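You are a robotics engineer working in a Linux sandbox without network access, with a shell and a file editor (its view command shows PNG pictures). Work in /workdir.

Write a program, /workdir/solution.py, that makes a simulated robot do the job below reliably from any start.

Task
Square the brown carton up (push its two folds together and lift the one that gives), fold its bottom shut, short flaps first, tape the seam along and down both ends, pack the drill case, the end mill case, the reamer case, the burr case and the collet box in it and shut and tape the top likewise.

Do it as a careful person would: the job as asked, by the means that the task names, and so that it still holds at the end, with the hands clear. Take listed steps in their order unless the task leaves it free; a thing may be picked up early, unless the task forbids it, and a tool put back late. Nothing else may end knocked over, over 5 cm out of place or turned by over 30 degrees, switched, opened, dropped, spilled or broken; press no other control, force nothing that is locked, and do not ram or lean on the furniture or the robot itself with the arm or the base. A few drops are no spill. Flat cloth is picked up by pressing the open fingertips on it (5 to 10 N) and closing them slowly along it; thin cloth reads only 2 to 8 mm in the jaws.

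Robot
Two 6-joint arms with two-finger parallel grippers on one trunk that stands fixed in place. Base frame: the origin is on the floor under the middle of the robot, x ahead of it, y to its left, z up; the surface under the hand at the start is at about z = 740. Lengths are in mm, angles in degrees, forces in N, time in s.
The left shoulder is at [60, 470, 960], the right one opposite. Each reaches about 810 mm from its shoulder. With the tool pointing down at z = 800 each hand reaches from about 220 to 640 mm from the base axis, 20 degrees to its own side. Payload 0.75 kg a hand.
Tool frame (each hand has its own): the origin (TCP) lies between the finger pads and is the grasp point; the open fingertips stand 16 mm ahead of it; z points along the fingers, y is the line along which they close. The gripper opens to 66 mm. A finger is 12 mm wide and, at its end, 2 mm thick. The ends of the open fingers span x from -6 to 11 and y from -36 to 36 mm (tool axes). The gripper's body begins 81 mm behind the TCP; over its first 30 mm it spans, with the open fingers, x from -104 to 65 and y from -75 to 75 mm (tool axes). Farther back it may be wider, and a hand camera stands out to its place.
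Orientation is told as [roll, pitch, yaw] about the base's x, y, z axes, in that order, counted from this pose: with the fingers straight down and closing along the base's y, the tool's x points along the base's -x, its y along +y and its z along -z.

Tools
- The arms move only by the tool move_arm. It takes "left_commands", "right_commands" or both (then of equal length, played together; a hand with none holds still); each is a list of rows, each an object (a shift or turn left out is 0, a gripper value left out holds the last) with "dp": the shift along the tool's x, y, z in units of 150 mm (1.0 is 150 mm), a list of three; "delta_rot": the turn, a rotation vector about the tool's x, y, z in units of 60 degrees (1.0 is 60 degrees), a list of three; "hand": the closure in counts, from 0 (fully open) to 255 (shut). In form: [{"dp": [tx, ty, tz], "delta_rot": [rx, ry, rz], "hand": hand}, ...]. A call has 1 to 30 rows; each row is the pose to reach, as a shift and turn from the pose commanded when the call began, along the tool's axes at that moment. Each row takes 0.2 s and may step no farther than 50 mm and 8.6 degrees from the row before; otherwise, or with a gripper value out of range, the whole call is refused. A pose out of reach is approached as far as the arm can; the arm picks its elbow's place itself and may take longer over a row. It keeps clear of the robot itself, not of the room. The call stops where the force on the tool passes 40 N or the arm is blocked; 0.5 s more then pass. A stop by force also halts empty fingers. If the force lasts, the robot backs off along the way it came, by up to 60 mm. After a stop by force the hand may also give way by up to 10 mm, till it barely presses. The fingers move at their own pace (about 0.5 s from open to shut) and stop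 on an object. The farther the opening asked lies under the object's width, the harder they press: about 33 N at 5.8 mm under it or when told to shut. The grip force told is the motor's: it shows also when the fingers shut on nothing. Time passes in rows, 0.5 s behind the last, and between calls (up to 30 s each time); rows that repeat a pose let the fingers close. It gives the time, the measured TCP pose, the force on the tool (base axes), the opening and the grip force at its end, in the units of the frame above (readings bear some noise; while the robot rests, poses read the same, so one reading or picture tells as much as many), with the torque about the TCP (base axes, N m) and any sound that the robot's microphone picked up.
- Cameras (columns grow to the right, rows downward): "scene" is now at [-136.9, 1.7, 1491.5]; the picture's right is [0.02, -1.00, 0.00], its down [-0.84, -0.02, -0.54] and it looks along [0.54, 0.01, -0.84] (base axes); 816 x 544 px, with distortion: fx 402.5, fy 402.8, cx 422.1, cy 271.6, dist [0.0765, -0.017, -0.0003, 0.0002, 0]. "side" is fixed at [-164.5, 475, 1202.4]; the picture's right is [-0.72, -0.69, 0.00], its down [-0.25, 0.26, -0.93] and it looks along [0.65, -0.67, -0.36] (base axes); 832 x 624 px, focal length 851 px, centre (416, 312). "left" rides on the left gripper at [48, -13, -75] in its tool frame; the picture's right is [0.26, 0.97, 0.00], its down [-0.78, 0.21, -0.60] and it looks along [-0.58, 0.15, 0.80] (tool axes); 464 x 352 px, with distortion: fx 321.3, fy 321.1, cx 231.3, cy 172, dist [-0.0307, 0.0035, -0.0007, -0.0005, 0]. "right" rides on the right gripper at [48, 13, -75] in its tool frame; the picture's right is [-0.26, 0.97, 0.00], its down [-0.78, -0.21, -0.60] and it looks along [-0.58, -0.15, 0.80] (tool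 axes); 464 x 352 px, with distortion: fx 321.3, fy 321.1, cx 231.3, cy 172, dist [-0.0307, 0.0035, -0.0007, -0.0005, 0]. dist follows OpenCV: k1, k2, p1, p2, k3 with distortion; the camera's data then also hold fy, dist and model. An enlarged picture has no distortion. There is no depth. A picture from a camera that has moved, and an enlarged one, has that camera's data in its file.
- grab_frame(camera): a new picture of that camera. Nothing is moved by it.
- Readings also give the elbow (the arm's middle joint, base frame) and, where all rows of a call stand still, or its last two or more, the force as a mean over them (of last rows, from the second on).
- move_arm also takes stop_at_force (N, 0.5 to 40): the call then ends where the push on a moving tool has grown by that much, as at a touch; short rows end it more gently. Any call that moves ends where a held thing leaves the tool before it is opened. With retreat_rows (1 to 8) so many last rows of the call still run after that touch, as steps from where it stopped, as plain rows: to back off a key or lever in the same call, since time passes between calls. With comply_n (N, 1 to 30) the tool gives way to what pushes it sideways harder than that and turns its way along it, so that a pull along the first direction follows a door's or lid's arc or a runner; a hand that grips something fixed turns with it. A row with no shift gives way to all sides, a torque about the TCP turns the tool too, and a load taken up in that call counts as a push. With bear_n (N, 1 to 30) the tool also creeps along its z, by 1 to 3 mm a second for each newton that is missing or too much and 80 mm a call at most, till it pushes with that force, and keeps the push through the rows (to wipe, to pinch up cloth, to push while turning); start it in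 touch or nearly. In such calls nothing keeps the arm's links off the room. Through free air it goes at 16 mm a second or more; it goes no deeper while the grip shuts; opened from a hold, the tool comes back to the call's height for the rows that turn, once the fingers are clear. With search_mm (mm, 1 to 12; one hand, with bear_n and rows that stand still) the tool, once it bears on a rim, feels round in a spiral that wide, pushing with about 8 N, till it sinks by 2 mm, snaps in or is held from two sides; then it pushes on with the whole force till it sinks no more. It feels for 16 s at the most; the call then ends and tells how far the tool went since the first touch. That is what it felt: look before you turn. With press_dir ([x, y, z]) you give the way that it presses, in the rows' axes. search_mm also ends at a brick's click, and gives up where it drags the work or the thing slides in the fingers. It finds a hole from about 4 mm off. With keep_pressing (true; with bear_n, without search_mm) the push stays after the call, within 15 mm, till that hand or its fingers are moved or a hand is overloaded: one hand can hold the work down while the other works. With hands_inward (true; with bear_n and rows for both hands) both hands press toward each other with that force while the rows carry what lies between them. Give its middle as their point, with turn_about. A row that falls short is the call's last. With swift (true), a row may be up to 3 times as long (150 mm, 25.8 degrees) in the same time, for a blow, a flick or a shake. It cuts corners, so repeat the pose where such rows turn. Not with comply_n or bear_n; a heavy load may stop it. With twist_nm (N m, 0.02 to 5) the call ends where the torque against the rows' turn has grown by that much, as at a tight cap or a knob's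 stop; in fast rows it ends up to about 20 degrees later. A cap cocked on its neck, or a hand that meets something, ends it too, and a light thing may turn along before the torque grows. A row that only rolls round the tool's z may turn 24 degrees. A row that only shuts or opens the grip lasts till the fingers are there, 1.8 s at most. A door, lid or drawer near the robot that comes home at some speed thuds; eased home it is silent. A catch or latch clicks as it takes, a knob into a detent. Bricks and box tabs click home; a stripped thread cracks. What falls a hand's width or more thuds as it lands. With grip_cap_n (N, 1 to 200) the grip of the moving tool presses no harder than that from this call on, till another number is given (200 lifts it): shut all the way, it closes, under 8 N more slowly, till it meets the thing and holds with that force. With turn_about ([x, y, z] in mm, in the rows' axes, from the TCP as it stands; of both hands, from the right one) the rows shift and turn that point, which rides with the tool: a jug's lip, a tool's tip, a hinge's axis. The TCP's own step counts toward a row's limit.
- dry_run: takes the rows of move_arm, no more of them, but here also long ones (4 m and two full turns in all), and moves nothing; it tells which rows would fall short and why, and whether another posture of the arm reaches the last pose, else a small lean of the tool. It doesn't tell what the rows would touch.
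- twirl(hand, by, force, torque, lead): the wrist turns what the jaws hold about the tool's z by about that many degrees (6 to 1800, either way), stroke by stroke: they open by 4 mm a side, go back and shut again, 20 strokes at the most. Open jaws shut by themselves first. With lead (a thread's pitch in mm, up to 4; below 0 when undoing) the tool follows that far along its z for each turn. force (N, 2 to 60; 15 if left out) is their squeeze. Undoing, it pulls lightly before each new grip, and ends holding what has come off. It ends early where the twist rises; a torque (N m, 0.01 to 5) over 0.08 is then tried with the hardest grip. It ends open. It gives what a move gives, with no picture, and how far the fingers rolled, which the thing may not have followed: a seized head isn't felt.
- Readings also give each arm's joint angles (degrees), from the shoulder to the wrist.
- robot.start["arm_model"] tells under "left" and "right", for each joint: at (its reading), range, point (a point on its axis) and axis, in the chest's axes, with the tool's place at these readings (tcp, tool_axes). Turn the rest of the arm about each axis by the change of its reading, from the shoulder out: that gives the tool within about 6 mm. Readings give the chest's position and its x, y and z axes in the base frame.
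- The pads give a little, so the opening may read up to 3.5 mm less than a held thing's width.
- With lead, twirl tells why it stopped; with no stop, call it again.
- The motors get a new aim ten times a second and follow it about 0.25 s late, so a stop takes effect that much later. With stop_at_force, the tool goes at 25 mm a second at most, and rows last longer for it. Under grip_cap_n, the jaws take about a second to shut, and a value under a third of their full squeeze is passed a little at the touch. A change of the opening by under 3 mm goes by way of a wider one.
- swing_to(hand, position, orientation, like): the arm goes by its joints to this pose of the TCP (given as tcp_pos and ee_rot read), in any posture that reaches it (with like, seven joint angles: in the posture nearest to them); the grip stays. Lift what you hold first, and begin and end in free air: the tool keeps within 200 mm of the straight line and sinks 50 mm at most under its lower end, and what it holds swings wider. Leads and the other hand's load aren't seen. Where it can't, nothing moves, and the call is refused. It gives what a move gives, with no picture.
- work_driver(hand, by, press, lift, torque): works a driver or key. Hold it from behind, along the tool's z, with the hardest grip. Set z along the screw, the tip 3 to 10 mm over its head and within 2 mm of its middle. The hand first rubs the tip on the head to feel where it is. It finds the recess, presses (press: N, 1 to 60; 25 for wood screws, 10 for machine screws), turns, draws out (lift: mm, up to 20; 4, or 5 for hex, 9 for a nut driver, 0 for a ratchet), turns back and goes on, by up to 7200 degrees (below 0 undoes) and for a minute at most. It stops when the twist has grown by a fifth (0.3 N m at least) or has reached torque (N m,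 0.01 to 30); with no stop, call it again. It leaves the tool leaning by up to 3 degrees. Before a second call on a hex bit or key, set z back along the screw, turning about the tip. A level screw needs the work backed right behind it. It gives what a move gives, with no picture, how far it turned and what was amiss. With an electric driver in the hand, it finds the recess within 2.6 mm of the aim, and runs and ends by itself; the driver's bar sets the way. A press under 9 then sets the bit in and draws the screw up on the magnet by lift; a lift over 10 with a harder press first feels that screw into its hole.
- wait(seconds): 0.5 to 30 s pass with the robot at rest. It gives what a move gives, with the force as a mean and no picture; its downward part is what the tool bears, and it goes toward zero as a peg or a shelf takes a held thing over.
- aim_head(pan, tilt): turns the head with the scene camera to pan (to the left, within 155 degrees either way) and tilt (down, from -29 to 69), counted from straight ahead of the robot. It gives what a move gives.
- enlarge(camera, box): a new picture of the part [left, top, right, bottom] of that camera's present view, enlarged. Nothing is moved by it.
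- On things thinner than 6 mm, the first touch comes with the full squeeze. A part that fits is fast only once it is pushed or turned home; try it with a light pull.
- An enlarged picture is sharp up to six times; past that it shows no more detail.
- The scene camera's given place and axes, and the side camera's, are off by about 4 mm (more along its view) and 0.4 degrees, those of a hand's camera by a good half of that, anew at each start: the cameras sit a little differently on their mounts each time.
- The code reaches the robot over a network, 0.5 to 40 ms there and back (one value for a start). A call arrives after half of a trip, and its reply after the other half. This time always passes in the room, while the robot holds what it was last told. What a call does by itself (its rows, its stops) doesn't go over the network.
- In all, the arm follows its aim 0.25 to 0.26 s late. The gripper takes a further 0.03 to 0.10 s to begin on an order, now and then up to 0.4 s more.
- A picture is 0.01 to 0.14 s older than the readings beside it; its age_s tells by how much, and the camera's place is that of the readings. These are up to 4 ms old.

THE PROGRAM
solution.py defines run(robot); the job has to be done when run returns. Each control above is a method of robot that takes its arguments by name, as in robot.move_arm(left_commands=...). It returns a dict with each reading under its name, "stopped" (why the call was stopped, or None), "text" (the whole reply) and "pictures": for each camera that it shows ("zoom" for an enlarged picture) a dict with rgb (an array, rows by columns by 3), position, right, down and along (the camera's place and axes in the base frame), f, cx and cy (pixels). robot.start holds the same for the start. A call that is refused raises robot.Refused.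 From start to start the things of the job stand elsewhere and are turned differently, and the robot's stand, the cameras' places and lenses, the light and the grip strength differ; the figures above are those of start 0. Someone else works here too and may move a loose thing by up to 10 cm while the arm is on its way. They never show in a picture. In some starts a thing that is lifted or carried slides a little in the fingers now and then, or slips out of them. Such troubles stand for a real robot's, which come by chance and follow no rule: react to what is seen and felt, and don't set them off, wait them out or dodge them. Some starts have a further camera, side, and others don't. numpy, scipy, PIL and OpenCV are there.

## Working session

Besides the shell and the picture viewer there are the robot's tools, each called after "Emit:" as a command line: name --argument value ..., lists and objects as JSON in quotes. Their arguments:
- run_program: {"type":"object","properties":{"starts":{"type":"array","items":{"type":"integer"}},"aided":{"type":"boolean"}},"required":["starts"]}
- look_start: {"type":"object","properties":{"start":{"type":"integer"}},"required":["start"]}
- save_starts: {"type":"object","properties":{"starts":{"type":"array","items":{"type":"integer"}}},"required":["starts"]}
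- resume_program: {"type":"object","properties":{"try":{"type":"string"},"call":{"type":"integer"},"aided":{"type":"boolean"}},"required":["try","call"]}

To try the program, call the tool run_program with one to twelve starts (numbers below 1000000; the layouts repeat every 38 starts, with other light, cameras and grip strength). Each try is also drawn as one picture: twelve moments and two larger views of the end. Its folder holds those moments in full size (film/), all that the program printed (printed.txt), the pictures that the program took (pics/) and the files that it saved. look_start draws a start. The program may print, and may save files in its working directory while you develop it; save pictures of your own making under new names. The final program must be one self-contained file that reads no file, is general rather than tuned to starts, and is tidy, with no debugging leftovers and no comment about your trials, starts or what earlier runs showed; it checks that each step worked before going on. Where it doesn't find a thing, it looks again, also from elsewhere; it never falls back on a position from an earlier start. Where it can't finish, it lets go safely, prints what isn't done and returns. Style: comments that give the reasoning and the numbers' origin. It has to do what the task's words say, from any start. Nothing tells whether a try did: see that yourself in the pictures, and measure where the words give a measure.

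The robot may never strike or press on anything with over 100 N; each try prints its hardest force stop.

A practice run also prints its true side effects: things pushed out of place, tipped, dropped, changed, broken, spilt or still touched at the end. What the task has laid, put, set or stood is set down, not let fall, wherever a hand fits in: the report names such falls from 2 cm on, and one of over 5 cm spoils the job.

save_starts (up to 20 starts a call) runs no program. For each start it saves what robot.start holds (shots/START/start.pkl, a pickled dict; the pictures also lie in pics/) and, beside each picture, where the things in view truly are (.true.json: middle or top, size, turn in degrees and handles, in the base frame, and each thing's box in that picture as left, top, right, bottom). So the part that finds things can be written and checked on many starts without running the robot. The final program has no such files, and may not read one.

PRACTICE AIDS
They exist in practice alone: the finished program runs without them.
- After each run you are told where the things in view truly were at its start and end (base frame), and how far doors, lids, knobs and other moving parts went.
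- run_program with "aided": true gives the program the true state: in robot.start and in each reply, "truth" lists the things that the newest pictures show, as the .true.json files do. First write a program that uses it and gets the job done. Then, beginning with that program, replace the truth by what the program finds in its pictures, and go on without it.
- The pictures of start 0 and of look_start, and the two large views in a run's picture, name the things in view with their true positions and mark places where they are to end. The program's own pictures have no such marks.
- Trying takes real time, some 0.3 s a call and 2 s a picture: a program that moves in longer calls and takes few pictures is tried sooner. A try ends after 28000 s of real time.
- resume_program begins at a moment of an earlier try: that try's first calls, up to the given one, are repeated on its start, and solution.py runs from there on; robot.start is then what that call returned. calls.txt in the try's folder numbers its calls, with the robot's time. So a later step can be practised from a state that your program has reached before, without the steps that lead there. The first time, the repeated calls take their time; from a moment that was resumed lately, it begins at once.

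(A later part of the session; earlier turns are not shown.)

```bash
cd /workdir; cat src/a_model.py src/b_arms.py
```

```text
"""Square, fold, tape, pack and seal the brown carton.

The carton is too light to stay put under one hand, so every fold is made by both hands pushing
against each other. The joints are soft, so each pose carries the push that is expected there, and
the command is set beyond the pose by as much as the joints will give. Things are found by fitting
the outline of a small model to their colour in the picture.

Lengths are in mm, angles in degrees and forces in N, in the base frame unless a comment says
otherwise. On the carton, `along` runs with the seam towards the left hand's end, and `across`
runs at right angles to it towards the long wall that is nearer the robot.
"""
from collections import namedtuple
from copy import copy
from functools import partial

import cv2
import numpy as np
from scipy.optimize import least_squares, minimize
from scipy.spatial.transform import Rotation


class Trouble(Exception):
    """A step did not work; the message tells what was seen or felt."""


# ---------------------------------------------------------------------------------------------
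# Geometry

X, Y, Z = np.eye(3)
NONE = np.zeros(3)
TABLE = 740.0                               # height of the table top
DOWN = np.diag([-1.0, 1.0, -1.0])           # the tool's axes at roll = pitch = yaw = 0

# A tool pose: TCP, axes, and the force (optionally also the torque, N m) that it is to exert.
Pose = namedtuple('Pose', 'p R push', defaults=[NONE])


def vec(*values):
    return np.array(values, float)


def unit(v):
    return v / np.linalg.norm(v)


def sin(degrees):
    return np.sin(np.radians(degrees))


def cos(degrees):
    return np.cos(np.radians(degrees))


def heading(degrees):
    return vec(cos(degrees), sin(degrees), 0)


def azimuth(v):
    return np.degrees(np.arctan2(v[1], v[0]))


def wrap(degrees, period=360):
    return (degrees + period / 2) % period - period / 2


def rot(axis, degrees):
    x, y, z = unit(axis)
    K = np.array([[0, -z, y], [z, 0, -x], [-y, x, 0]])
    return np.eye(3) + sin(degrees) * K + (1 - cos(degrees)) * K @ K


def turn_between(R0, R1):
    """The rotation vector, in degrees about the axes of R0, that leads to R1."""
    return Rotation.from_matrix(R0.T @ R1).as_rotvec(degrees=True)


def axes(z, y):
    """Tool axes with the fingers along z, closing as nearly along y as they can."""
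    z = unit(z)
    x = unit(np.cross(y, z))
    return np.column_stack([x, np.cross(z, x), z])


def leaning(way, lean, roll=0):
    """Fingers that point `lean` from straight down towards `way`. At roll 0 the jaws are level
    and the gripper's bulky side (its -x) is uppermost."""
    return axes(way * sin(lean) - Z * cos(lean), np.cross(Z, way)) @ rot(Z, roll)


TIP = vec(3, 0, 16)                         # the end of the shut fingers, in the tool's axes


def tip_at(point, R, push=NONE, side=0):
    """The pose that puts the fingertips' end at a point; with `side`, the end of the finger that
    stands so far along the tool's y."""
    return Pose(point - R @ (TIP + side * Y), R, push)


def tip_of(pose, side=0):
    return pose.p + pose.R @ (TIP + side * Y)


def shifted(pose, by):
    return Pose(pose.p + by, pose.R)


def between(a, b, step, turn):
    """How many rows a straight move takes."""
    return max(1, int(np.ceil(max(np.linalg.norm(b.p - a.p) / step,
                                  np.linalg.norm(turn_between(a.R, b.R)) / turn) - 1e-6)))


def blend(a, b, rows):
    """The poses of a straight move from a to b, without a itself."""
    turn = turn_between(a.R, b.R)
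    first, last = (np.r_[pose.push, NONE][:6] for pose in (a, b))
    return [Pose(a.p + k * (b.p - a.p),
                 a.R @ Rotation.from_rotvec(k * turn, degrees=True).as_matrix(),
                 first + k * (last - first)) for k in np.arange(1, rows + 1) / rows]


# ---------------------------------------------------------------------------------------------
# The arms' model. Lengths and ranges are those of robot.start['arm_model']; the right arm is the
# left one mirrored.

LEFT, RIGHT = HANDS = ('left', 'right')
MIRROR = {LEFT: -1, RIGHT: 1}
SHOULDER = {LEFT: vec(60, 470, 960), RIGHT: vec(60, -470, 960)}
UPPER_ARM, FOREARM, HAND_LENGTH = vec(60, 0, 300), 300.0, 200.0
RANGES = np.array([[-175, 175], [-104, 70], [2, 178], [-175, 175], [-105, 126], [-175, 175]])

# Joint stiffness (N m per radian) and the lag from friction (degrees), fitted to the difference
# between commanded and read joint angles.
STIFFNESS = vec(78, 265, 227, 45, 80, 20)
FRICTION_LAG = vec(0.12, 0.45, 0.38, 0.17, 0.1, 0.1)


def chain(hand, q):
    """The tool's pose at joint angles q, and the Jacobian (m and radians)."""
    s = MIRROR[hand]
    waist = rot(Z, s * q[0])
    fore = waist @ rot(Y, q[1] + q[2])
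    rolled = fore @ rot(Z, s * q[3])
    R = rolled @ rot(Y, q[4]) @ rot(Z, s * q[5])
    elbow = SHOULDER[hand] + waist @ rot(Y, q[1]) @ UPPER_ARM
    wrist = elbow + FOREARM * fore[:, 2]
    p = wrist + HAND_LENGTH * R[:, 2]
    spin = np.array([s * Z, waist[:, 1], waist[:, 1], s * fore[:, 2], rolled[:, 1], s * R[:, 2]])
    lever = (p - np.array([SHOULDER[hand], SHOULDER[hand], elbow, wrist, wrist, wrist])) / 1000
    return Pose(p, R), np.hstack([np.cross(spin, lever), spin]).T


def postures(hand, pose):
    """Joint angles for a pose with the wrist bent down and with it bent up, and the reach that
    is left over (mm)."""
    s = MIRROR[hand]
    wrist = pose.p - HAND_LENGTH * pose.R[:, 2] - SHOULDER[hand]
    upper, distance = np.linalg.norm(UPPER_ARM), np.linalg.norm(wrist)
    crook = np.degrees(np.arctan2(UPPER_ARM[0], UPPER_ARM[2]))
    bend = np.arccos(np.clip((distance ** 2 - upper ** 2 - FOREARM ** 2) / (2 * upper * FOREARM),
                             -1, 1))
    lift = (np.arctan2(np.hypot(*wrist[:2]), wrist[2])
            - np.arctan2(FOREARM * np.sin(bend), upper + FOREARM * np.cos(bend)))
    arm = [s * azimuth(wrist), np.degrees(lift) - crook, np.degrees(bend) + crook]
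    M = (rot(Z, s * arm[0]) @ rot(Y, arm[1] + arm[2])).T @ pose.R
    pitch = np.degrees(np.arccos(np.clip(M[2, 2], -1, 1)))
    first, last = s * azimuth(M[:, 2]), s * azimuth([-M[2, 0], M[2, 1]])
    return ([vec(*arm, first, pitch, last), vec(*arm, wrap(first + 180), -pitch, wrap(last + 180))],
            upper + FOREARM - distance)


def nearest_posture(hand, pose, q):
    """The joint angles for a pose that lie nearest q, and their margin to the arm's limits."""
    both, spare = postures(hand, pose)
    best = min(both, key=lambda option: np.abs(option - q).sum())
    return best, min(spare, (best - RANGES[:, 0]).min(), (RANGES[:, 1] - best).min())


def margin(hand, poses, q):
    """The least margin (mm or degrees) along straight moves through poses, beginning at q. A
    joint that would have to jump, as near the wrist's singularity, counts against it."""
    least = nearest_posture(hand, poses[0], q)[1]
    for a, b in zip(poses, poses[1:]):
        for pose in blend(a, b, between(a, b, 25, 5)):
            following, spare = nearest_posture(hand, pose, q)
            least, q = min(least, spare, 30 - np.abs(following - q).max()), following
    return least


def droop(q, J):
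    """How far the joints sink under the arm's own weight (degrees), fitted like STIFFNESS."""
    fore = sin(q[1] + q[2])
    return vec(0, 0.15 + 1.05 * sin(q[1] + 11.3) + 0.45 * fore - J[2, 4], 0.8 * fore - 0.35,
               -3.5 * J[2, 3], -J[2, 4], 0)


def lattice(xs, ys, zs, pitch=14):
    sides = [np.linspace(a, b, int(abs(b - a) / pitch) + 2) for a, b in (xs, ys, zs)]
    return np.stack(np.meshgrid(*sides), -1).reshape(-1, 3)


def finger_points(opening, length=70):
    """Corners of the fingers' cross-sections in the tool's axes: 10 mm by 2 mm at the end, and
    growing at 18 degrees on the edges and 21 degrees on the backs."""
    return np.array([TIP + (i * (5 + 0.32 * back), j * (opening / 2 + 2 + 0.38 * back), -back)
                     for back in range(0, length + 1, 10) for i in (-1, 0, 1) for j in (-1, 1)])


# The rest of the gripper in the tool's axes: finger rail, camera, mount and wrist.
BODY = np.vstack([lattice((-30, 30), (-75, 75), (-75, -100)),
                  lattice((40, 65), (-26, 26), (-70, -90)),
                  lattice((-40, -110), (-22, 22), (-100, -150)),
                  lattice((-28, 28), (-28, 28), (-100, -225), 30)])

# An obstacle: middle, axes and half sizes.
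Box = namedtuple('Box', 'middle axes half')
PLATE = Box(vec(-20, 0, 783), np.eye(3), vec(200, 700, 50))     # the deck that bears the arms


def clearance(points, boxes):
    """The least distance from points to boxes, up to 60 mm; below 0 inside one."""
    least, middle = 60.0, points.mean(0)
    radius = np.linalg.norm(points - middle, axis=1).max()
    for box in boxes:
        if np.max(np.abs((middle - box.middle) @ box.axes) - box.half) - radius < least:
            out = np.abs((points - box.middle) @ box.axes) - box.half
            least = min(least, (np.linalg.norm(np.maximum(out, 0), axis=1)
                                + np.minimum(out.max(1), 0)).min())
    return least


# ---------------------------------------------------------------------------------------------
# Moving

# Waist, shoulder and elbow at rest: the wrist is 500 mm over the table and out at the side, so
# the hand may turn any way there, and it hides none of the work from the head's camera.
REST = {LEFT: vec(18, -15, 100, 0, 85, 0), RIGHT: vec(-10, -15, 100, 0, 85, 0)}


def by_hand(pairs):
    """Pairs of (left pose, right pose) as each hand's path."""
    return dict(zip(HANDS, zip(*pairs)))


class Arm:
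    """What has been asked of one arm, and how to ask so that it gets there."""

    def __init__(self, hand):
        self.hand = hand
        self.zero = np.zeros(6)             # true joint angles less the read ones
        self.load = (0.0, NONE)             # weight in the hand, and its middle in the tool's axes

    def restart(self, q):
        """Take the place where the arm is as its goal: at the beginning, and after a stop."""
        self.goal, self.q = chain(self.hand, q)[0], q
        self.bias, self.drag = np.zeros(6), np.zeros(6)
        self.sent, self.guessed = self.command(self.q, NONE), True

    def command(self, q, push):
        """The pose to command so that the soft joints come to rest at q, exerting `push`."""
        self.drag = np.clip(self.drag + (q - self.q) / 0.15, -1, 1)
        self.q = q
        pose, J = chain(self.hand, q)
        weight, middle = self.load
        wrench = np.r_[push, NONE][:6] + np.r_[weight * Z, np.cross(pose.R @ middle / 1000, weight * Z)]
        give = np.degrees(J.T @ wrench / STIFFNESS)
        aim = q - self.zero - droop(q, J) + FRICTION_LAG * self.drag + self.bias + give
        return chain(self.hand, aim)[0]


class Motion:
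    """Moves of one or both hands. Arguments named `paths`, `poses` or `jaws` map hands to theirs."""

    def __init__(self, robot):
        self.robot, self.reading, self.heard = robot, robot.start, ''
        self.arms = {hand: Arm(hand) for hand in HANDS}
        self.restart()

    def call(self, name, **arguments):
        try:
            reply = getattr(self.robot, name)(**arguments)
        except self.robot.Refused as refusal:
            raise Trouble(f'{name} was refused: {refusal}') from None
        if 'left_tcp_pos' in reply:
            self.reading = reply
        self.heard += ''.join(line for line in reply['text'].splitlines() if 'heard' in line)
        return reply

    def act(self, name, loose=False, **arguments):
        """A call that moves. With `loose`, the jaws may lose what they pinch."""
        try:
            reply = self.call(name, **arguments)
            if reply['stopped'] and not (loose and 'left the tool' in reply['stopped']):
                raise Trouble(reply['stopped'])
            if 'out of reach' in reply['text']:
                raise Trouble('a pose was out of reach')
        except Trouble:
            self.restart()
            raise

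    def restart(self):
        for hand, arm in self.arms.items():
            arm.restart(self.joints(hand))

    def joints(self, hand):
        """The true joint angles. The third of the seven readings is a dummy."""
        return np.delete(self.reading[hand + '_joint angles'], 2) + self.arms[hand].zero

    def pose(self, hand):
        return chain(hand, self.joints(hand))[0]

    def set_zero(self, hand, zero):
        arm = self.arms[hand]
        arm.q, arm.zero = arm.q + zero - arm.zero, zero
        arm.goal = chain(hand, arm.q)[0]

    def opening(self, hand):
        return self.reading[hand + '_gripper_width']

    def goal(self, hand):
        return self.arms[hand].goal

    def lag(self, hand):
        return self.goal(hand).p - self.pose(hand).p

    def send(self, rows, jaws=None, loose=False, **options):
        """Play rows of (joint angles, push), at most 30 a call and less than half a turn."""
        commands = {hand: [] for hand in rows}
        last = [self.arms[hand].sent for hand in rows]
        for row in zip(*rows.values()):
            poses = [self.arms[hand].command(*wish) for hand, wish in zip(rows, row)]
            count = max(between(a, b, 49, 8.5) for a, b in zip(last, poses))    # a row's limits
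            for hand, a, b in zip(rows, last, poses):
                commands[hand] += blend(a, b, count)
            last = poses
        while any(commands.values()):
            count = 0
            for row in zip(*(commands[hand][:30] for hand in rows)):
                if count and any(np.linalg.norm(turn_between(self.arms[hand].sent.R, pose.R)) > 160
                                 for hand, pose in zip(rows, row)):
                    break
                count += 1
            arguments = {}
            for hand in rows:
                origin = self.arms[hand].sent
                grip = {'hand': round(255 * (1 - min(jaws[hand], 66) / 66))} if hand in (jaws or ()) else {}
                arguments[hand + '_commands'] = [
                    {'dp': (origin.R.T @ (pose.p - origin.p) / 150).tolist(),
                     'delta_rot': (turn_between(origin.R, pose.R) / 60).tolist(), **grip}
                    for pose in commands[hand][:count]]
            self.act('move_arm', loose, **arguments, **options)
            for hand in rows:
                self.arms[hand].sent, commands[hand] = commands[hand][count - 1], commands[hand][count:]

    def follow(self, paths, step=30, turn=6, jaws=None, **options):
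        """Move in straight lines through lists of poses, at `step` mm and `turn` degrees a row.
        A push changes by 1.5 N a row at most, since it stands for a shift of some millimetres."""
        rows = {hand: [] for hand in paths}
        last = {hand: self.goal(hand) for hand in paths}
        q = {hand: self.arms[hand].q for hand in paths}
        for poses in zip(*paths.values()):
            count = max(max(between(last[hand], pose, step, turn),
                            int(np.linalg.norm(pose.push[:3] - last[hand].push[:3]) / 1.5) + 1)
                        for hand, pose in zip(paths, poses))
            for hand, pose in zip(paths, poses):
                for row in blend(last[hand], pose, count):
                    following, spare = nearest_posture(hand, row, q[hand])
                    if spare < 0 or np.abs(following - q[hand]).max() > 40:
                        raise Trouble(f'the {hand} hand cannot reach {np.round(row.p)}')
                    q[hand] = following
                    rows[hand].append((following, row.push))
                last[hand] = pose
        for hand in paths:
            self.arms[hand].goal = last[hand]
        self.send(rows, jaws, **options)

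    def move(self, hand, *poses, jaw=None, **options):
        self.follow({hand: poses}, jaws=None if jaw is None else {hand: jaw}, **options)

    def both(self, *pairs, **options):
        self.follow(by_hand(pairs), **options)

    def grip(self, jaws, **options):
        self.follow({hand: [self.goal(hand)] * 2 for hand in jaws}, jaws=jaws, **options)

    def bend(self, poses, angles, pushes):
        """Take both hands through the pairs poses(angle, pushes) against a resistance that is not
        known. A hand that trails lacks as much push as its joints have given, and gets most of it."""
        for angle in angles:
            for _ in range(3):
                pair = poses(angle, pushes)
                self.both(pair, step=8)
                trails, gives = [], []
                for hand, pose in zip(HANDS, pair):
                    lever = unit(pose.push) @ chain(hand, self.arms[hand].q)[1][:3]
                    trails.append(self.lag(hand) @ unit(pose.push))
                    gives.append(1000 * np.sum(lever ** 2 / STIFFNESS))
                pushes = np.clip(pushes + 0.7 * np.divide(trails, np.maximum(gives, 1.5)), 1, 18)
                if max(trails) < 6:
                    break
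        return pushes

    def trim(self, *hands):
        """In free air: take what the joints now miss their goal by into all later commands."""
        for hand in hands:
            arm = self.arms[hand]
            arm.bias = arm.bias + arm.q - self.joints(hand)

    def glide(self, routes, jaws=None):
        """Move by the joints through lists of joint angles; the hand that is done first waits."""
        rows = {}
        for hand, route in routes.items():
            q, rows[hand] = self.arms[hand].q, []
            for target in route:
                poses = [chain(hand, q + k * (target - q))[0] for k in np.linspace(0, 1, 9)]
                count = max(int(np.abs(target - q).max() / 8) + 1,
                            *(between(a, b, 40 / 8, 7.5 / 8) for a, b in zip(poses, poses[1:])))
                rows[hand] += [(angles, NONE) for angles in np.linspace(q, target, count + 1)[1:]]
                q = target
        count = max(map(len, rows.values()))
        for hand, row in rows.items():
            row += row[-1:] * (count - len(row))
            self.arms[hand].goal = chain(hand, row[-1][0])[0]
        self.send(rows, jaws)
        for hand in routes:
            if np.abs(self.joints(hand) - self.arms[hand].q).max() > 25:
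                self.restart()
                raise Trouble(f'the {hand} arm took another posture than the one asked for')

    def folded(self, hand):
        """The arm drawn back and up in its own plane."""
        q = self.arms[hand].q
        return np.r_[q[0], REST[hand][1:3], q[3:]]

    def rest(self, *hands, jaws=None):
        """Draw the arms back to their rest, leaving the wrists as they are."""
        self.glide({hand: [self.folded(hand), np.r_[REST[hand][:3], self.arms[hand].q[3:]]]
                    for hand in hands}, jaws)

    def swing(self, hand, q):
        """swing_to takes the wrist through its singularity. It also names a pose outright, whereas
        rows count from the last command, which after a stop is only guessed."""
        arm = self.arms[hand]
        arm.bias, arm.guessed = np.zeros(6), False
        arm.goal, arm.sent = chain(hand, q)[0], arm.command(q, NONE)
        turn = Rotation.from_matrix(arm.sent.R @ DOWN.T).as_euler('xyz', degrees=True)
        self.act('swing_to', hand=hand, position=arm.sent.p.tolist(), orientation=turn.tolist(),
                 like=np.insert(q, 2, 0).tolist())

    def travel(self, targets, jaws=None):
        """Go to joint angles by way of the rest, where the wrist has room to turn."""
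        def resting(hand, bend):
            q = self.arms[hand].q
            return np.r_[REST[hand][:3], q[3], bend, q[5]]

        bends = {hand: self.arms[hand].q[4] for hand in targets}
        routes = {hand: [self.folded(hand), resting(hand, np.copysign(max(abs(bend), 30), bend))]
                  for hand, bend in bends.items()}
        swings = [hand for hand in targets if bends[hand] * targets[hand][4] < 0 or self.arms[hand].guessed]
        if swings:
            self.glide({hand: [route[0], resting(hand, np.copysign(30, bends[hand]))]
                        for hand, route in routes.items()}, jaws)
            for hand in swings:
                self.swing(hand, resting(hand, np.copysign(30, targets[hand][4])))
            routes = {hand: [] for hand in targets}
        for hand, target in targets.items():
            arm = REST[hand][:3]
            routes[hand] += [np.r_[arm, target[3:]], np.r_[target[0], arm[1:], target[3:]], target]
        self.glide(routes, jaws)

    def begin(self, paths, jaws=None):
        """Travel to the first poses of paths, in the postures that can follow them best."""
        targets = {}
        for hand, poses in paths.items():
            options = [(margin(hand, poses, q), q) for q in postures(hand, poses[0])[0]]
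            spare, targets[hand] = max(options, key=lambda option: min(option[0], 12) + (option[1][4] > 0))
            if spare < 0:
                raise Trouble(f'the {hand} hand cannot work at {np.round(poses[-1].p)}')
        self.travel(targets, jaws)
        self.trim(*paths)

    def settle(self, *hands):
        """In free air: take up what the joints miss their goal by."""
        self.trim(*hands)
        self.follow({hand: [self.goal(hand)] for hand in hands})

    def lift(self, hand, by, **options):
        self.move(hand, shifted(self.goal(hand), by), **options)

    def back_out(self, hand):
        """From wherever a hand is: back along its fingers and up, as far as it reaches."""
        pose = self.goal(hand)
        back = shifted(pose, -20 * pose.R[:, 2])
        rise = max(0, TABLE + 210 - tip_of(back)[2])
        for share in (1, 0.6, 0.3):
            path = [Pose(pose.p, pose.R), *lifting(hand, back, max(45, share * rise))]
            if margin(hand, path, self.arms[hand].q) > 0 and postures(hand, path[-1])[1] > 25:
                self.move(hand, *path, step=15)
                break
        self.rest(hand)
```

```bash
cd /workdir; cat src/c_vision.py
```

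```text
# ---------------------------------------------------------------------------------------------
# Seeing

# A tint is the logarithms of red over green and of green over blue, less the table top's; shade
# hardly changes it. For each colour: its tint's direction, how far that may be off (halfway to
# the next colour), and the least strength. Orange and card differ in strength alone.
COLOURS = {'red': (5, 22, 0.38), 'orange': (52, 15, 0.46), 'card': (54, 22, 0.17),
           'yellow': (80, 13, 0.5), 'green': (144, 40, 0.27), 'blue': (238, 40, 0.29)}


def ramp(values, low, high):
    return np.clip((values - low) / (high - low), 0, 1)


def block(middle, size):
    corners = np.array([[x, y, z] for x in (-1, 1) for y in (-1, 1) for z in (-1, 1)])
    return vec(*middle) + corners * vec(*size) / 2


def drum(middle, radius, height):
    return np.array([vec(*middle) + radius * heading(angle) + z * Z
                     for angle in range(0, 360, 15) for z in (-height / 2, height / 2)])


def disc(width):
    return cv2.getStructuringElement(cv2.MORPH_ELLIPSE, (2 * int(width / 2) + 1,) * 2)


def placed(points, place, z=TABLE):
    """Points of a thing that stands at place = (x, y, yaw)."""
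    return points @ rot(Z, place[2]).T + vec(place[0], place[1], z)


def maximise(score, guess, steps, rounds=2):
    """Nelder and Mead's search, begun anew with shorter steps since it may stall on a ridge."""
    for scale in 0.5 ** np.arange(rounds):
        simplex = np.vstack([guess, guess + scale * np.diag(steps)])
        guess = minimize(lambda x: -score(x), guess, method='Nelder-Mead',
                         options={'initial_simplex': simplex, 'xatol': 0.15, 'fatol': np.inf,
                                  'maxfev': 90 * len(guess)}).x
    return guess


class View:
    """An enlarged picture, which has no distortion, with its camera and its colours."""

    def __init__(self, picture, white=None):
        self.position = picture['position']
        self.frame = np.column_stack([picture[name] for name in ('right', 'down', 'along')])
        self.f, self.centre = picture['f'], vec(picture['cx'], picture['cy'])
        image = cv2.GaussianBlur(picture['rgb'].astype(np.float32), (0, 0), 0.7) + 4
        tint, level = -np.diff(np.log(image), axis=2), image.max(2)
        self.white = self.table_colour(tint, level) if white is None else white
        tint -= self.white[:2]
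        self.strength, self.hue = cv2.cartToPolar(tint[..., 0], tint[..., 1], angleInDegrees=True)
        self.level = level / np.float32(self.white[2])
        self.shape = level.shape

    @staticmethod
    def table_colour(tint, level):
        """The commonest of the bright and nearly grey colours."""
        tint, level, white = tint[::3, ::3], level[::3, ::3], vec(0.02, 0.1)
        for radius in (0.2, 0.1, 0.06):
            near = ((np.linalg.norm(tint - white, axis=2) < radius)
                    & (level > 0.6 * np.percentile(level, 95)))
            if near.sum() < 50:
                raise Trouble('the table is not in view')
            white = np.median(tint[near], axis=0)
        return np.r_[white, np.median(level[near])]

    def remounted(self, error):
        """The same picture from a camera shifted and turned by `error`, in its own axes."""
        view = copy(self)
        view.position = self.position + self.frame @ error[:3]
        view.frame = self.frame @ Rotation.from_rotvec(error[3:], degrees=True).as_matrix()
        return view

    def pixels(self, points):
        local = (np.atleast_2d(points) - self.position) @ self.frame
        return self.centre + self.f * local[:, :2] / np.maximum(local[:, 2:], 10)

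    def point(self, pixel, z):
        """Where the ray through a pixel meets the height z."""
        ray = self.frame @ np.r_[(pixel - self.centre) / self.f, 1]
        return self.position + ray * (z - self.position[2]) / ray[2]

    def scale(self, point):
        """Pixels for each mm at a point."""
        return self.f / ((point - self.position) @ self.frame[:, 2])

    def taken_over(self, other, mask):
        """A mask of the table in another view, redrawn for this one."""
        square = block((450, 0, TABLE), (200, 200, 0))[::2]
        warp = cv2.getPerspectiveTransform(np.float32(other.pixels(square)), np.float32(self.pixels(square)))
        return cv2.warpPerspective(mask, warp, self.shape[::-1], flags=cv2.INTER_NEAREST)

    def coloured(self, *names, fade=1):
        """From 0 to 1: how surely each pixel has one of the colours, or `fade` of its strength."""
        best = 0
        for hue, off, least in (COLOURS[name] for name in names):
            best = np.maximum(best, ramp(self.strength / fade, 0.7 * least, 1.3 * least)
                              * ramp(np.abs(wrap(self.hue - hue)), off + 4, off - 4))
        return best * ramp(self.level, 0.08, 0.16)

    def dark(self):
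        """From 0 to 1: the robot's own grey, which is under half as bright as the table."""
        return ramp(self.level, 0.55, 0.4) * ramp(self.strength, 0.3, 0.2)

    def evidence(self, *names, fade=1):
        """1 for the colours, -1 for others, and 0 where the robot may hide something."""
        match = self.coloured(*names, fade=fade)
        return (match - (1 - match) * (1 - self.dark())).astype(np.float32)

    def outline(self, *solids):
        """A mask of the convex solids, each given by its corners."""
        mask = np.zeros(self.shape, np.uint8)
        for corners in solids:
            hull = cv2.convexHull(np.int32(np.clip(self.pixels(corners), -4000, 4000) * 16))
            cv2.fillConvexPoly(mask, hull, 1, shift=4)
        return mask

    def total(self, evidence, *solids):
        """The evidence within the solids' outline, and the outline's area."""
        mask = self.outline(*solids)
        area = cv2.countNonZero(mask)
        return cv2.mean(evidence, mask)[0] * area, max(area, 1)

    def blobs(self, mask, z, least):
        """The middles of a mask's patches of over `least` mm2, taken to lie at the height z."""
        _, _, stats, middles = cv2.connectedComponentsWithStats(np.uint8(mask))
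        points = [self.point(middle, z) for middle in middles[1:]]
        return [point for point, area in zip(points, stats[1:, 4])
                if area > least * self.scale(point) ** 2 and 150 < point[0] < 800]


# The cases in the order of packing: colour, and length, width and height. A white label covers
# four fifths of each lid's length and width.
CASES = {'drill case': ('blue', vec(110, 45, 22)), 'end mill case': ('orange', vec(105, 40, 24)),
         'reamer case': ('green', vec(120, 26, 26)), 'burr case': ('red', vec(85, 36, 20)),
         'collet box': ('yellow', vec(45, 45, 48))}


def find_case(view, name, near=None):
    """The place of a case on the table, or None. The label and its rim tell it from the tape
    roll, the gun's handle and the drawings on the leaflet, which have the same colours."""
    colour, size = CASES[name]
    body, halo = block(size * Z / 2, size), block(size * Z / 2, size + 12)
    lid, label = block(size * Z, size * (1, 1, 0)), block(size * Z, size * (0.8, 0.75, 0))
    evidence, hidden = view.evidence(colour), view.dark() > 0.5
    tinted = (view.strength > 0.15) & (np.abs(wrap(view.hue - COLOURS[colour][0])) < 30)

    def score(place):
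        return (view.total(evidence, placed(body, place))[0]
                - 1.5 * view.total(evidence, placed(label, place))[0])

    def best_turn(middle):
        return max((vec(*middle[:2], yaw) for yaw in range(0, 180, 10)), key=score)

    def quality(place):
        masks = [view.outline(placed(solid, place)) > 0 for solid in (label, lid, body, halo)]
        if masks[1].sum() < 0.4 * size[0] * size[1] * view.scale(vec(*place[:2], TABLE)) ** 2:
            return -1
        rim, around = masks[1] & ~masks[0] & ~hidden, masks[3] & ~masks[2]
        return min(np.sum(tinted[rim]) / (rim.sum() + 20) - 0.2,
                   np.mean(view.strength[masks[0]] < 0.2), np.mean(evidence[around] < 0.5) - 0.3)

    patches = cv2.morphologyEx(np.uint8(evidence > 0), cv2.MORPH_CLOSE, np.ones((5, 5)))
    middles = view.blobs(patches, TABLE + 0.7 * size[2], 300) + ([] if near is None else [near])
    places = [maximise(score, best_turn(maximise(score, guess, vec(6, 6, 6), 1)), vec(4, 4, 5))
              for guess in sorted(map(best_turn, middles), key=quality)[-3:]]
    best = max(places, key=quality, default=None)
    return best if best is not None and quality(best) > 0.4 else None


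# The tape gun lies on its side. Its frame has its origin 29 mm over the table, x from the handle
# to the roller and z up. Handle, tape roll and hub, with their colours:
GUN_HEIGHT = TABLE + 29
GUN_PARTS = [(block((-91, -17.5, 0), (122, 20, 34)), ('blue',)),
             (drum((41.5, 7, 0), 55, 50), ('orange', 'blue')),
             (drum((41.5, 7, 25), 37, 1), ('blue',))]


def find_gun(view):
    evidence = [view.evidence(*colours) for _, colours in GUN_PARTS]

    def totals(place):
        return np.array([view.total(part, placed(solid, place, GUN_HEIGHT))
                         for part, (solid, _) in zip(evidence, GUN_PARTS)])

    guesses = [vec(*(hub - rot(Z, yaw) @ vec(41.5, 7, 0))[:2], yaw)
               for hub in view.blobs(evidence[2] > 0, GUN_HEIGHT + 25, 1200)
               for yaw in range(-180, 180, 10)]
    if not guesses:
        return None
    place = maximise(lambda x: totals(x)[:, 0].sum(),
                     max(guesses, key=lambda x: totals(x)[:, 0].sum()), vec(5, 5, 4))
    found, areas = totals(place).T
    return place if (found / areas).min() > 0.4 else None


def find_grip(view, pose, grip):
    """Where the tool at a pose holds the gun, in the gun's frame, or None. The flat jaws leave
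    the handle free to slide and lean between them. The hanging gun is seen at a grazing angle,
    where sheen halves its colours."""
    evidence = [view.evidence(*colours, fade=0.5) for _, colours in GUN_PARTS]

    def slid(by):
        return Pose(grip.p + vec(by[0], 0, by[1]), rot(Y, by[2]) @ grip.R)

    def totals(held):
        return np.array([view.total(part, pose.p + (solid - held.p) @ held.R @ pose.R.T)
                         for part, (solid, _) in zip(evidence, GUN_PARTS)])

    def score(by):
        return totals(slid(by))[:, 0].sum()

    guess = max((vec(x, 0, lean) for x in range(-20, 21, 10) for lean in range(-20, 21, 4)), key=score)
    held = slid(maximise(score, guess, vec(6, 4, 3)))
    return held if np.divide(*totals(held)[1]) > 0.3 else None


# The carton's walls, between their creases, and its flaps.
LONG, SHORT, DEPTH = 200.0, 150.0, 96.0
LONG_FLAP, SHORT_FLAP = 75.0, 70.0
FLAPS = (SHORT_FLAP, SHORT_FLAP, LONG_FLAP, LONG_FLAP)
SHEET = block((0, 0, 5), (LONG + SHORT, DEPTH + 2 * LONG_FLAP, 6))      # all of it, lying flat


def find_flat(view):
    """The middle of the flat carton, and the heading from its left fold to its right one when
    its print is upright. The slots between the flaps lie 25 mm to the left of the middle."""
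    evidence = view.evidence('card')
    slots = [block((-25, side * 85, 10), (14, 50, 0)) for side in (-1, 1)]

    def score(place):
        return view.total(evidence, placed(SHEET, place))[0]

    def slot_depth(place):
        width = int(15 * view.scale(vec(*place[:2], TABLE)))
        lines = cv2.morphologyEx(view.level, cv2.MORPH_BLACKHAT, np.ones((width, width)))
        return view.total(lines, *(placed(slot, place) for slot in slots))[0]

    guesses = [vec(*middle[:2], yaw) for middle in view.blobs(evidence > 0, TABLE + 8, 25000)
               for yaw in range(0, 180, 10)]
    if not guesses:
        return None
    place = maximise(score, max(guesses, key=score), vec(10, 10, 5))
    whole = cv2.contourArea(cv2.convexHull(np.float32(view.pixels(placed(SHEET, place)))))
    if score(place) < 0.65 * whole:
        return None
    place = max(place, place + vec(0, 0, 180), key=slot_depth)
    return vec(*place[:2], wrap(place[2]))


class Carton(namedtuple('Carton', 'x y yaw skew height flaps')):
    """The standing carton: its middle, the heading of `along`, how far the short walls are off
    square, the rim's height, and the upper flaps' angles inward from upright. These are in the
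    order of `sides`: the short ones of the left and the right hand, the near and the far one."""

    @property
    def rim(self):
        return vec(self.x, self.y, self.height)

    @property
    def along(self):
        return heading(self.yaw)

    @property
    def across(self):
        return heading(self.yaw + 90)

    @property
    def sides(self):
        """For each wall: the middle of its top edge, half of that edge, and the way inward."""
        long, short = (LONG / 2 + 2) * self.along, (SHORT / 2 + 2) * heading(self.yaw + 90 + self.skew)
        ends = [(self.rim + k * long, short, -k * heading(self.yaw + self.skew)) for k in (1, -1)]
        return ends + [(self.rim + k * short, long, -k * self.across) for k in (1, -1)]

    def solids(self):
        middle, half, _ = self.sides[0]
        corners = [self.rim + 1.02 * (i * (middle - self.rim) + j * half) for i in (-1, 1) for j in (-1, 1)]
        body = np.vstack([corners, np.array(corners) + (TABLE - self.height) * Z])
        return [body] + [
            np.array([hinge + 0.98 * i * half + j * length * (Z * cos(angle) + inward * sin(angle))
                      for i in (-1, 1) for j in (0, 1)])
            for (hinge, half, inward), angle, length in zip(self.sides, self.flaps, FLAPS)]

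    def panels(self):
        """The four walls and their flaps, each as a corner and the two edges that leave it."""
        return np.array([(hinge - half, 2 * half, way)
                         for (hinge, half, inward), angle, length in zip(self.sides, self.flaps, FLAPS)
                         for way in ((TABLE - self.height) * Z, length * (Z * cos(angle) + inward * sin(angle)))])

    def edges(self):
        """Ten pieces of each panel's edges: their middles, and their lengths as vectors."""
        corner, a, b = self.panels().transpose(1, 0, 2)[:, :, None]
        shares = np.linspace(0.08, 0.92, 10)[:, None]
        lines = ((corner, a), (corner + b, a), (corner, b), (corner + a, b))
        return (np.hstack([start + shares * way for start, way in lines]).reshape(-1, 3),
                np.hstack([way / 10 + 0 * shares for _, way in lines]).reshape(-1, 3))

    def hides(self, points, eye):
        rays = (eye - points) / np.linalg.norm(eye - points, axis=1)[:, None]
        hidden = np.zeros(len(points), bool)
        for corner, a, b in self.panels():
            distances = (corner - points) @ np.cross(a, b) / (rays @ np.cross(a, b))
            hits = (points + distances[:, None] * rays - corner) @ np.column_stack([a / (a @ a), b / (b @ b)])
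            hidden |= (distances > 6) & (np.abs(hits - 0.5).max(1) < 0.52)
        return hidden


def fit_carton(view, evidence, solids, guess, steps, span=100):
    """The values (x, y, yaw, skew) whose solids cover the card best, or None. The search begins
    on a grid, since the carton may have been moved by 10 cm."""
    def score(values):
        return view.total(evidence, *solids(values))[0]

    shifts = range(-span, span + 1, 25)
    grid = [guess + (x, y, yaw, 0) for x in shifts for y in shifts for yaw in (-25, 0, 25)]
    values = maximise(score, max(grid, key=score), steps)
    inside = evidence[view.outline(*solids(values)) > 0]
    seen = inside.size > 0 and np.mean(inside > 0.5) > 0.35 and np.mean(inside < -0.5) < 0.12
    return values if seen else None


def find_flat_again(view, evidence, guess):
    values = fit_carton(view, evidence, lambda x: [placed(SHEET, x)], np.r_[guess, 0], vec(10, 10, 5, 1))
    return None if values is None else values[:3]


def lying_middle(values):
    """The middle of the squared carton that still lies on a long wall; its short walls lean
    by `skew` towards its heading."""
    return vec(*values[:2], TABLE + 2 + (SHORT / 2 + 2) * cos(values[3]))


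def find_lying(view, evidence, guess):
    def solids(values):
        wall = (SHORT / 2 + 3.5) * (Z * cos(values[3]) + X * sin(values[3]))
        corners = [i * (LONG / 2 + 3.5) * X + j * wall + k * (DEPTH / 2 + LONG_FLAP) * Y
                   for i in (-1, 1) for j in (-1, 1) for k in (-1, 1)]
        return [placed(np.array(corners), values, lying_middle(values)[2])]

    return fit_carton(view, evidence, solids, guess, vec(10, 10, 6, 10))


def fit_edges(view, evidence, carton):
    """Draw the carton's edges onto the picture's, first coarsely. The outline alone cannot tell
    a carton that stands nearer from one whose flaps are spread wider."""
    scale, free = view.scale(carton.rim), np.less(carton.flaps, 80)

    def changed(values):
        flaps = vec(*carton.flaps)
        flaps[free] = values[4:]
        return Carton(*values[:4], carton.height, tuple(flaps))

    def score(values):
        middles, pieces = (part[seen] for part in changed(values).edges())
        pixels = view.pixels(middles)
        runs = view.pixels(middles + pieces) - pixels
        lengths = np.linalg.norm(runs, axis=1) + 1e-6
        steps = cv2.remap(slopes, np.float32(pixels)[None], None, cv2.INTER_LINEAR)[0]
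        contrast = np.abs(steps[:, 0] * runs[:, 1] - steps[:, 1] * runs[:, 0]) / lengths
        # A clear edge counts as much as a strip of card 4 mm wide.
        return 4 * scale * np.tanh(contrast / 0.3) @ lengths + view.total(evidence, *changed(values).solids())[0]

    values = np.r_[carton[:4], vec(*carton.flaps)[free]]
    seen = ~carton.hides(carton.edges()[0], view.position)
    for blur in (3.5 * scale, 1.5 * scale):
        slopes = np.dstack(np.gradient(cv2.GaussianBlur(np.log(view.level), (0, 0), blur))[::-1])
        slopes = np.float32(2.5 * blur * slopes * (1 - cv2.dilate(view.dark(), disc(4 * blur)))[..., None])
        values = maximise(score, values, np.r_[4, 4, 2, 2, [6] * free.sum()], 1)
    return changed(values)


def find_standing(view, evidence, guess):
    """Walls and flaps are fitted in turn. A flap whose outline lies within the rest gives no
    evidence, and keeps the angle of the guess. What card encloses may be the cases in it."""
    _, patches, stats, _ = cv2.connectedComponentsWithStats(np.uint8(evidence < 0))
    enclosed = stats[patches, 4] < 12000 * view.scale(guess.rim) ** 2
    enclosed &= ~np.isin(patches, np.r_[patches[0], patches[-1], patches[:, 0], patches[:, -1]])
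    evidence = np.where(enclosed & (evidence < 0), np.float32(0), evidence)

    def walls(carton, span):
        values = fit_carton(view, evidence, lambda x: Carton(*x, *carton[4:]).solids(),
                            vec(*carton[:4]), vec(8, 8, 5, 6), span)
        return None if values is None else Carton(*values, *carton[4:])

    def with_flap(carton, side, angle):
        return carton._replace(flaps=carton.flaps[:side] + (angle,) + carton.flaps[side + 1:])

    carton, doubt = walls(guess, 100) or guess, 3 * view.scale(guess.rim) ** 2      # mm2 a degree
    for _ in range(3):
        before = carton.flaps
        for side in range(4):
            carton = max((with_flap(carton, side, angle) for angle in range(-110, 111, 5)),
                         key=lambda option: view.total(evidence, *option.solids())[0]
                         - doubt * abs(option.flaps[side] - guess.flaps[side]))
        found = walls(carton, 25)
        if found is None or np.abs(np.subtract(carton.flaps, before)).max() <= 10:
            break
        carton = found
    return found and fit_edges(view, evidence, found)


def shows_inside(view, carton, name):
    """Whether a case's colour shows in the carton's mouth. Shade deepens the card's tint, so the
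    colour has to be strong. The thinnest case shows 500 mm2 of it."""
    mouth = placed(block(NONE, (LONG, SHORT, 0)), carton, carton.height)
    colour = np.float32(view.coloured(CASES[name][0], fade=1.55))
    return view.total(colour, mouth)[0] > 120 * view.scale(carton.rim) ** 2


def shows_tape(view, carton):
    """Whether tape shows all along the seam and down the end that faces the camera. Its tint is
    2.6 times as strong as the card's beside it, and in the end's shade still 1.3 times."""
    def strength(point, way):
        patch = [point + 11 * i * carton.across + 3 * j * way for i in (-1, 1) for j in (-1, 1)]
        return np.divide(*view.total(view.strength, np.array(patch)))

    spots = [(carton.rim + along * carton.along + 2 * Z, carton.along) for along in range(-90, 91, 10)]
    spots += [(carton.rim + (LONG / 2 + 4) * carton.along - down * Z, Z) for down in (12, 22, 32)]
    return all(strength(point, way) > 1.1 * strength(point + 50 * carton.across, way) for point, way in spots)


def find_tips(view, pose, empty):
    """The pixels where the ends of the open fingers are seen, by their side in the tool's y.
    Each makes a dark wedge, once the opening in its frame is filled, with lighter all round.
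    What was as dark in the view `empty`, taken with the arms at rest, is no finger."""
    sides, scale = (-34, 34), view.scale(pose.p)
    ends = view.pixels([tip_of(pose, side) for side in sides])
    near, pattern = np.zeros(view.shape, np.uint8), np.zeros(view.shape, np.float32)
    for side, end in zip(sides, ends):
        cv2.circle(near, np.int32(end).tolist(), int(26 * scale), 1, -1)
        finger = finger_points(66)
        finger = finger[finger[:, 1] * side > 0]
        inner = finger * (1, 0, 1) + (side - np.sign(side)) * Y
        pattern += view.outline(pose.p + np.vstack([finger, inner]) @ pose.R.T)
    pattern = np.float32(near * (1.5 * np.minimum(pattern, 1) - 0.5))
    murky = cv2.dilate(view.taken_over(empty, np.uint8((empty.level < 0.65) & (empty.strength < 0.4))),
                       disc(4 * scale))
    dark = np.uint8((view.level < 0.55) & (view.strength < 0.3) & (murky == 0))
    dark = cv2.morphologyEx(dark, cv2.MORPH_OPEN, disc(1.2 * scale))
    reach = int(35 * scale)                 # the fingers have been seen up to 25 mm off
    filled = np.pad(np.float32(cv2.morphologyEx(dark, cv2.MORPH_CLOSE, disc(14 * scale))), reach)
    _, best, _, corner = cv2.minMaxLoc(cv2.matchTemplate(filled, pattern, cv2.TM_CCORR))
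    if best < 0.4 * pattern[pattern > 0].sum() + 1:
        return {}
    _, patches, stats, _ = cv2.connectedComponentsWithStats(dark)
    pixels, found = np.argwhere((dark > 0) & (stats[patches, 4] > 60 * scale ** 2))[:, ::-1], {}
    for side, end in zip(sides, ends):
        close = pixels[np.linalg.norm(pixels - (end + corner - reach), axis=1) < 16 * scale]
        ahead = close @ unit(end - view.pixels(tip_of(pose, side) - pose.R[:, 2])[0])
        if len(close):
            tip = close[ahead > ahead.max() - 3 * scale].mean(0)
            if cv2.getRectSubPix(murky * 255, (int(8 * scale),) * 2, tip).mean() < 10:
                found[side] = tip
    return found


class TableMap:
    """Where the table is clear, in cells of 5 mm: the smooth, pale patch round the things of the
    job, and the places that these take up. It ends at the table's edges and at the dark lines
    under the leaflet and the parcels."""
    CELL, CORNER, SHAPE = 5.0, vec(200, -800), (120, 270)

    def __init__(self, view, things):
        shade = cv2.GaussianBlur(np.log(view.level), (0, 0), 1.2)
        slope = np.hypot(*np.gradient(shade)) * view.scale(vec(450, 0, TABLE))     # for each mm
        clear = np.uint8((slope < 0.012) & (view.strength < 0.1) & (view.level > 0.6))
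        taken = cv2.dilate(view.outline(*things), np.ones((15, 15)))
        cells = np.dstack([*np.indices(self.SHAPE) * self.CELL, np.full(self.SHAPE, TABLE)])
        pixels = np.float32(view.pixels(cells.reshape(-1, 3) + np.r_[self.CORNER, 0]))
        clear, taken = (cv2.remap(mask, pixels.reshape(*self.SHAPE, 2), None, cv2.INTER_NEAREST)
                        for mask in (cv2.erode(clear, np.ones((3, 3))), taken))
        _, patches = cv2.connectedComponents(cv2.morphologyEx(clear, cv2.MORPH_OPEN, np.ones((4, 4))))
        around = np.bincount(patches[:70][cv2.dilate(taken, np.ones((9, 9)))[:70] > 0])
        table = np.isin(patches, np.flatnonzero(around[1:] > 20) + 1) | (taken > 0)
        self.table = cv2.morphologyEx(np.uint8(table), cv2.MORPH_CLOSE, np.ones((3, 3)))

    def cells(self, points):
        cells = np.int32(np.round((points[:, :2] - self.CORNER) / self.CELL))
        return tuple(np.clip(cells, 0, np.subtract(self.SHAPE, 1)).T)

    def room(self, passing):
        """For each cell, the distance to the end of the clear table or to what passes over it."""
        busy = np.zeros_like(self.table)
        busy[self.cells(passing)] = 1
        free = self.table & ~cv2.morphologyEx(busy, cv2.MORPH_CLOSE, np.ones((9, 9)))
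        return self.CELL * cv2.distanceTransform(free, cv2.DIST_L2, 5)

    def behind(self):
        """Boxes for whatever stands behind the clear table: a parcel (95 mm high), or the
        leaflet (265 mm), which leans back."""
        boxes = []
        for first in range(0, self.SHAPE[1], 6):
            depths = [68 + np.argmin(column[68:]) for column in self.table[:, first:first + 6].T
                      if column[:68].sum() > 40]
            if depths:
                x, y = self.CORNER + self.CELL * vec(np.median(depths), first + 2.5)
                boxes += [Box(vec(max(x, 560) + 200 + back, y, TABLE), np.eye(3), vec(200, 15, height))
                          for back, height in ((0, 95), (45, 265))]
        return boxes
```

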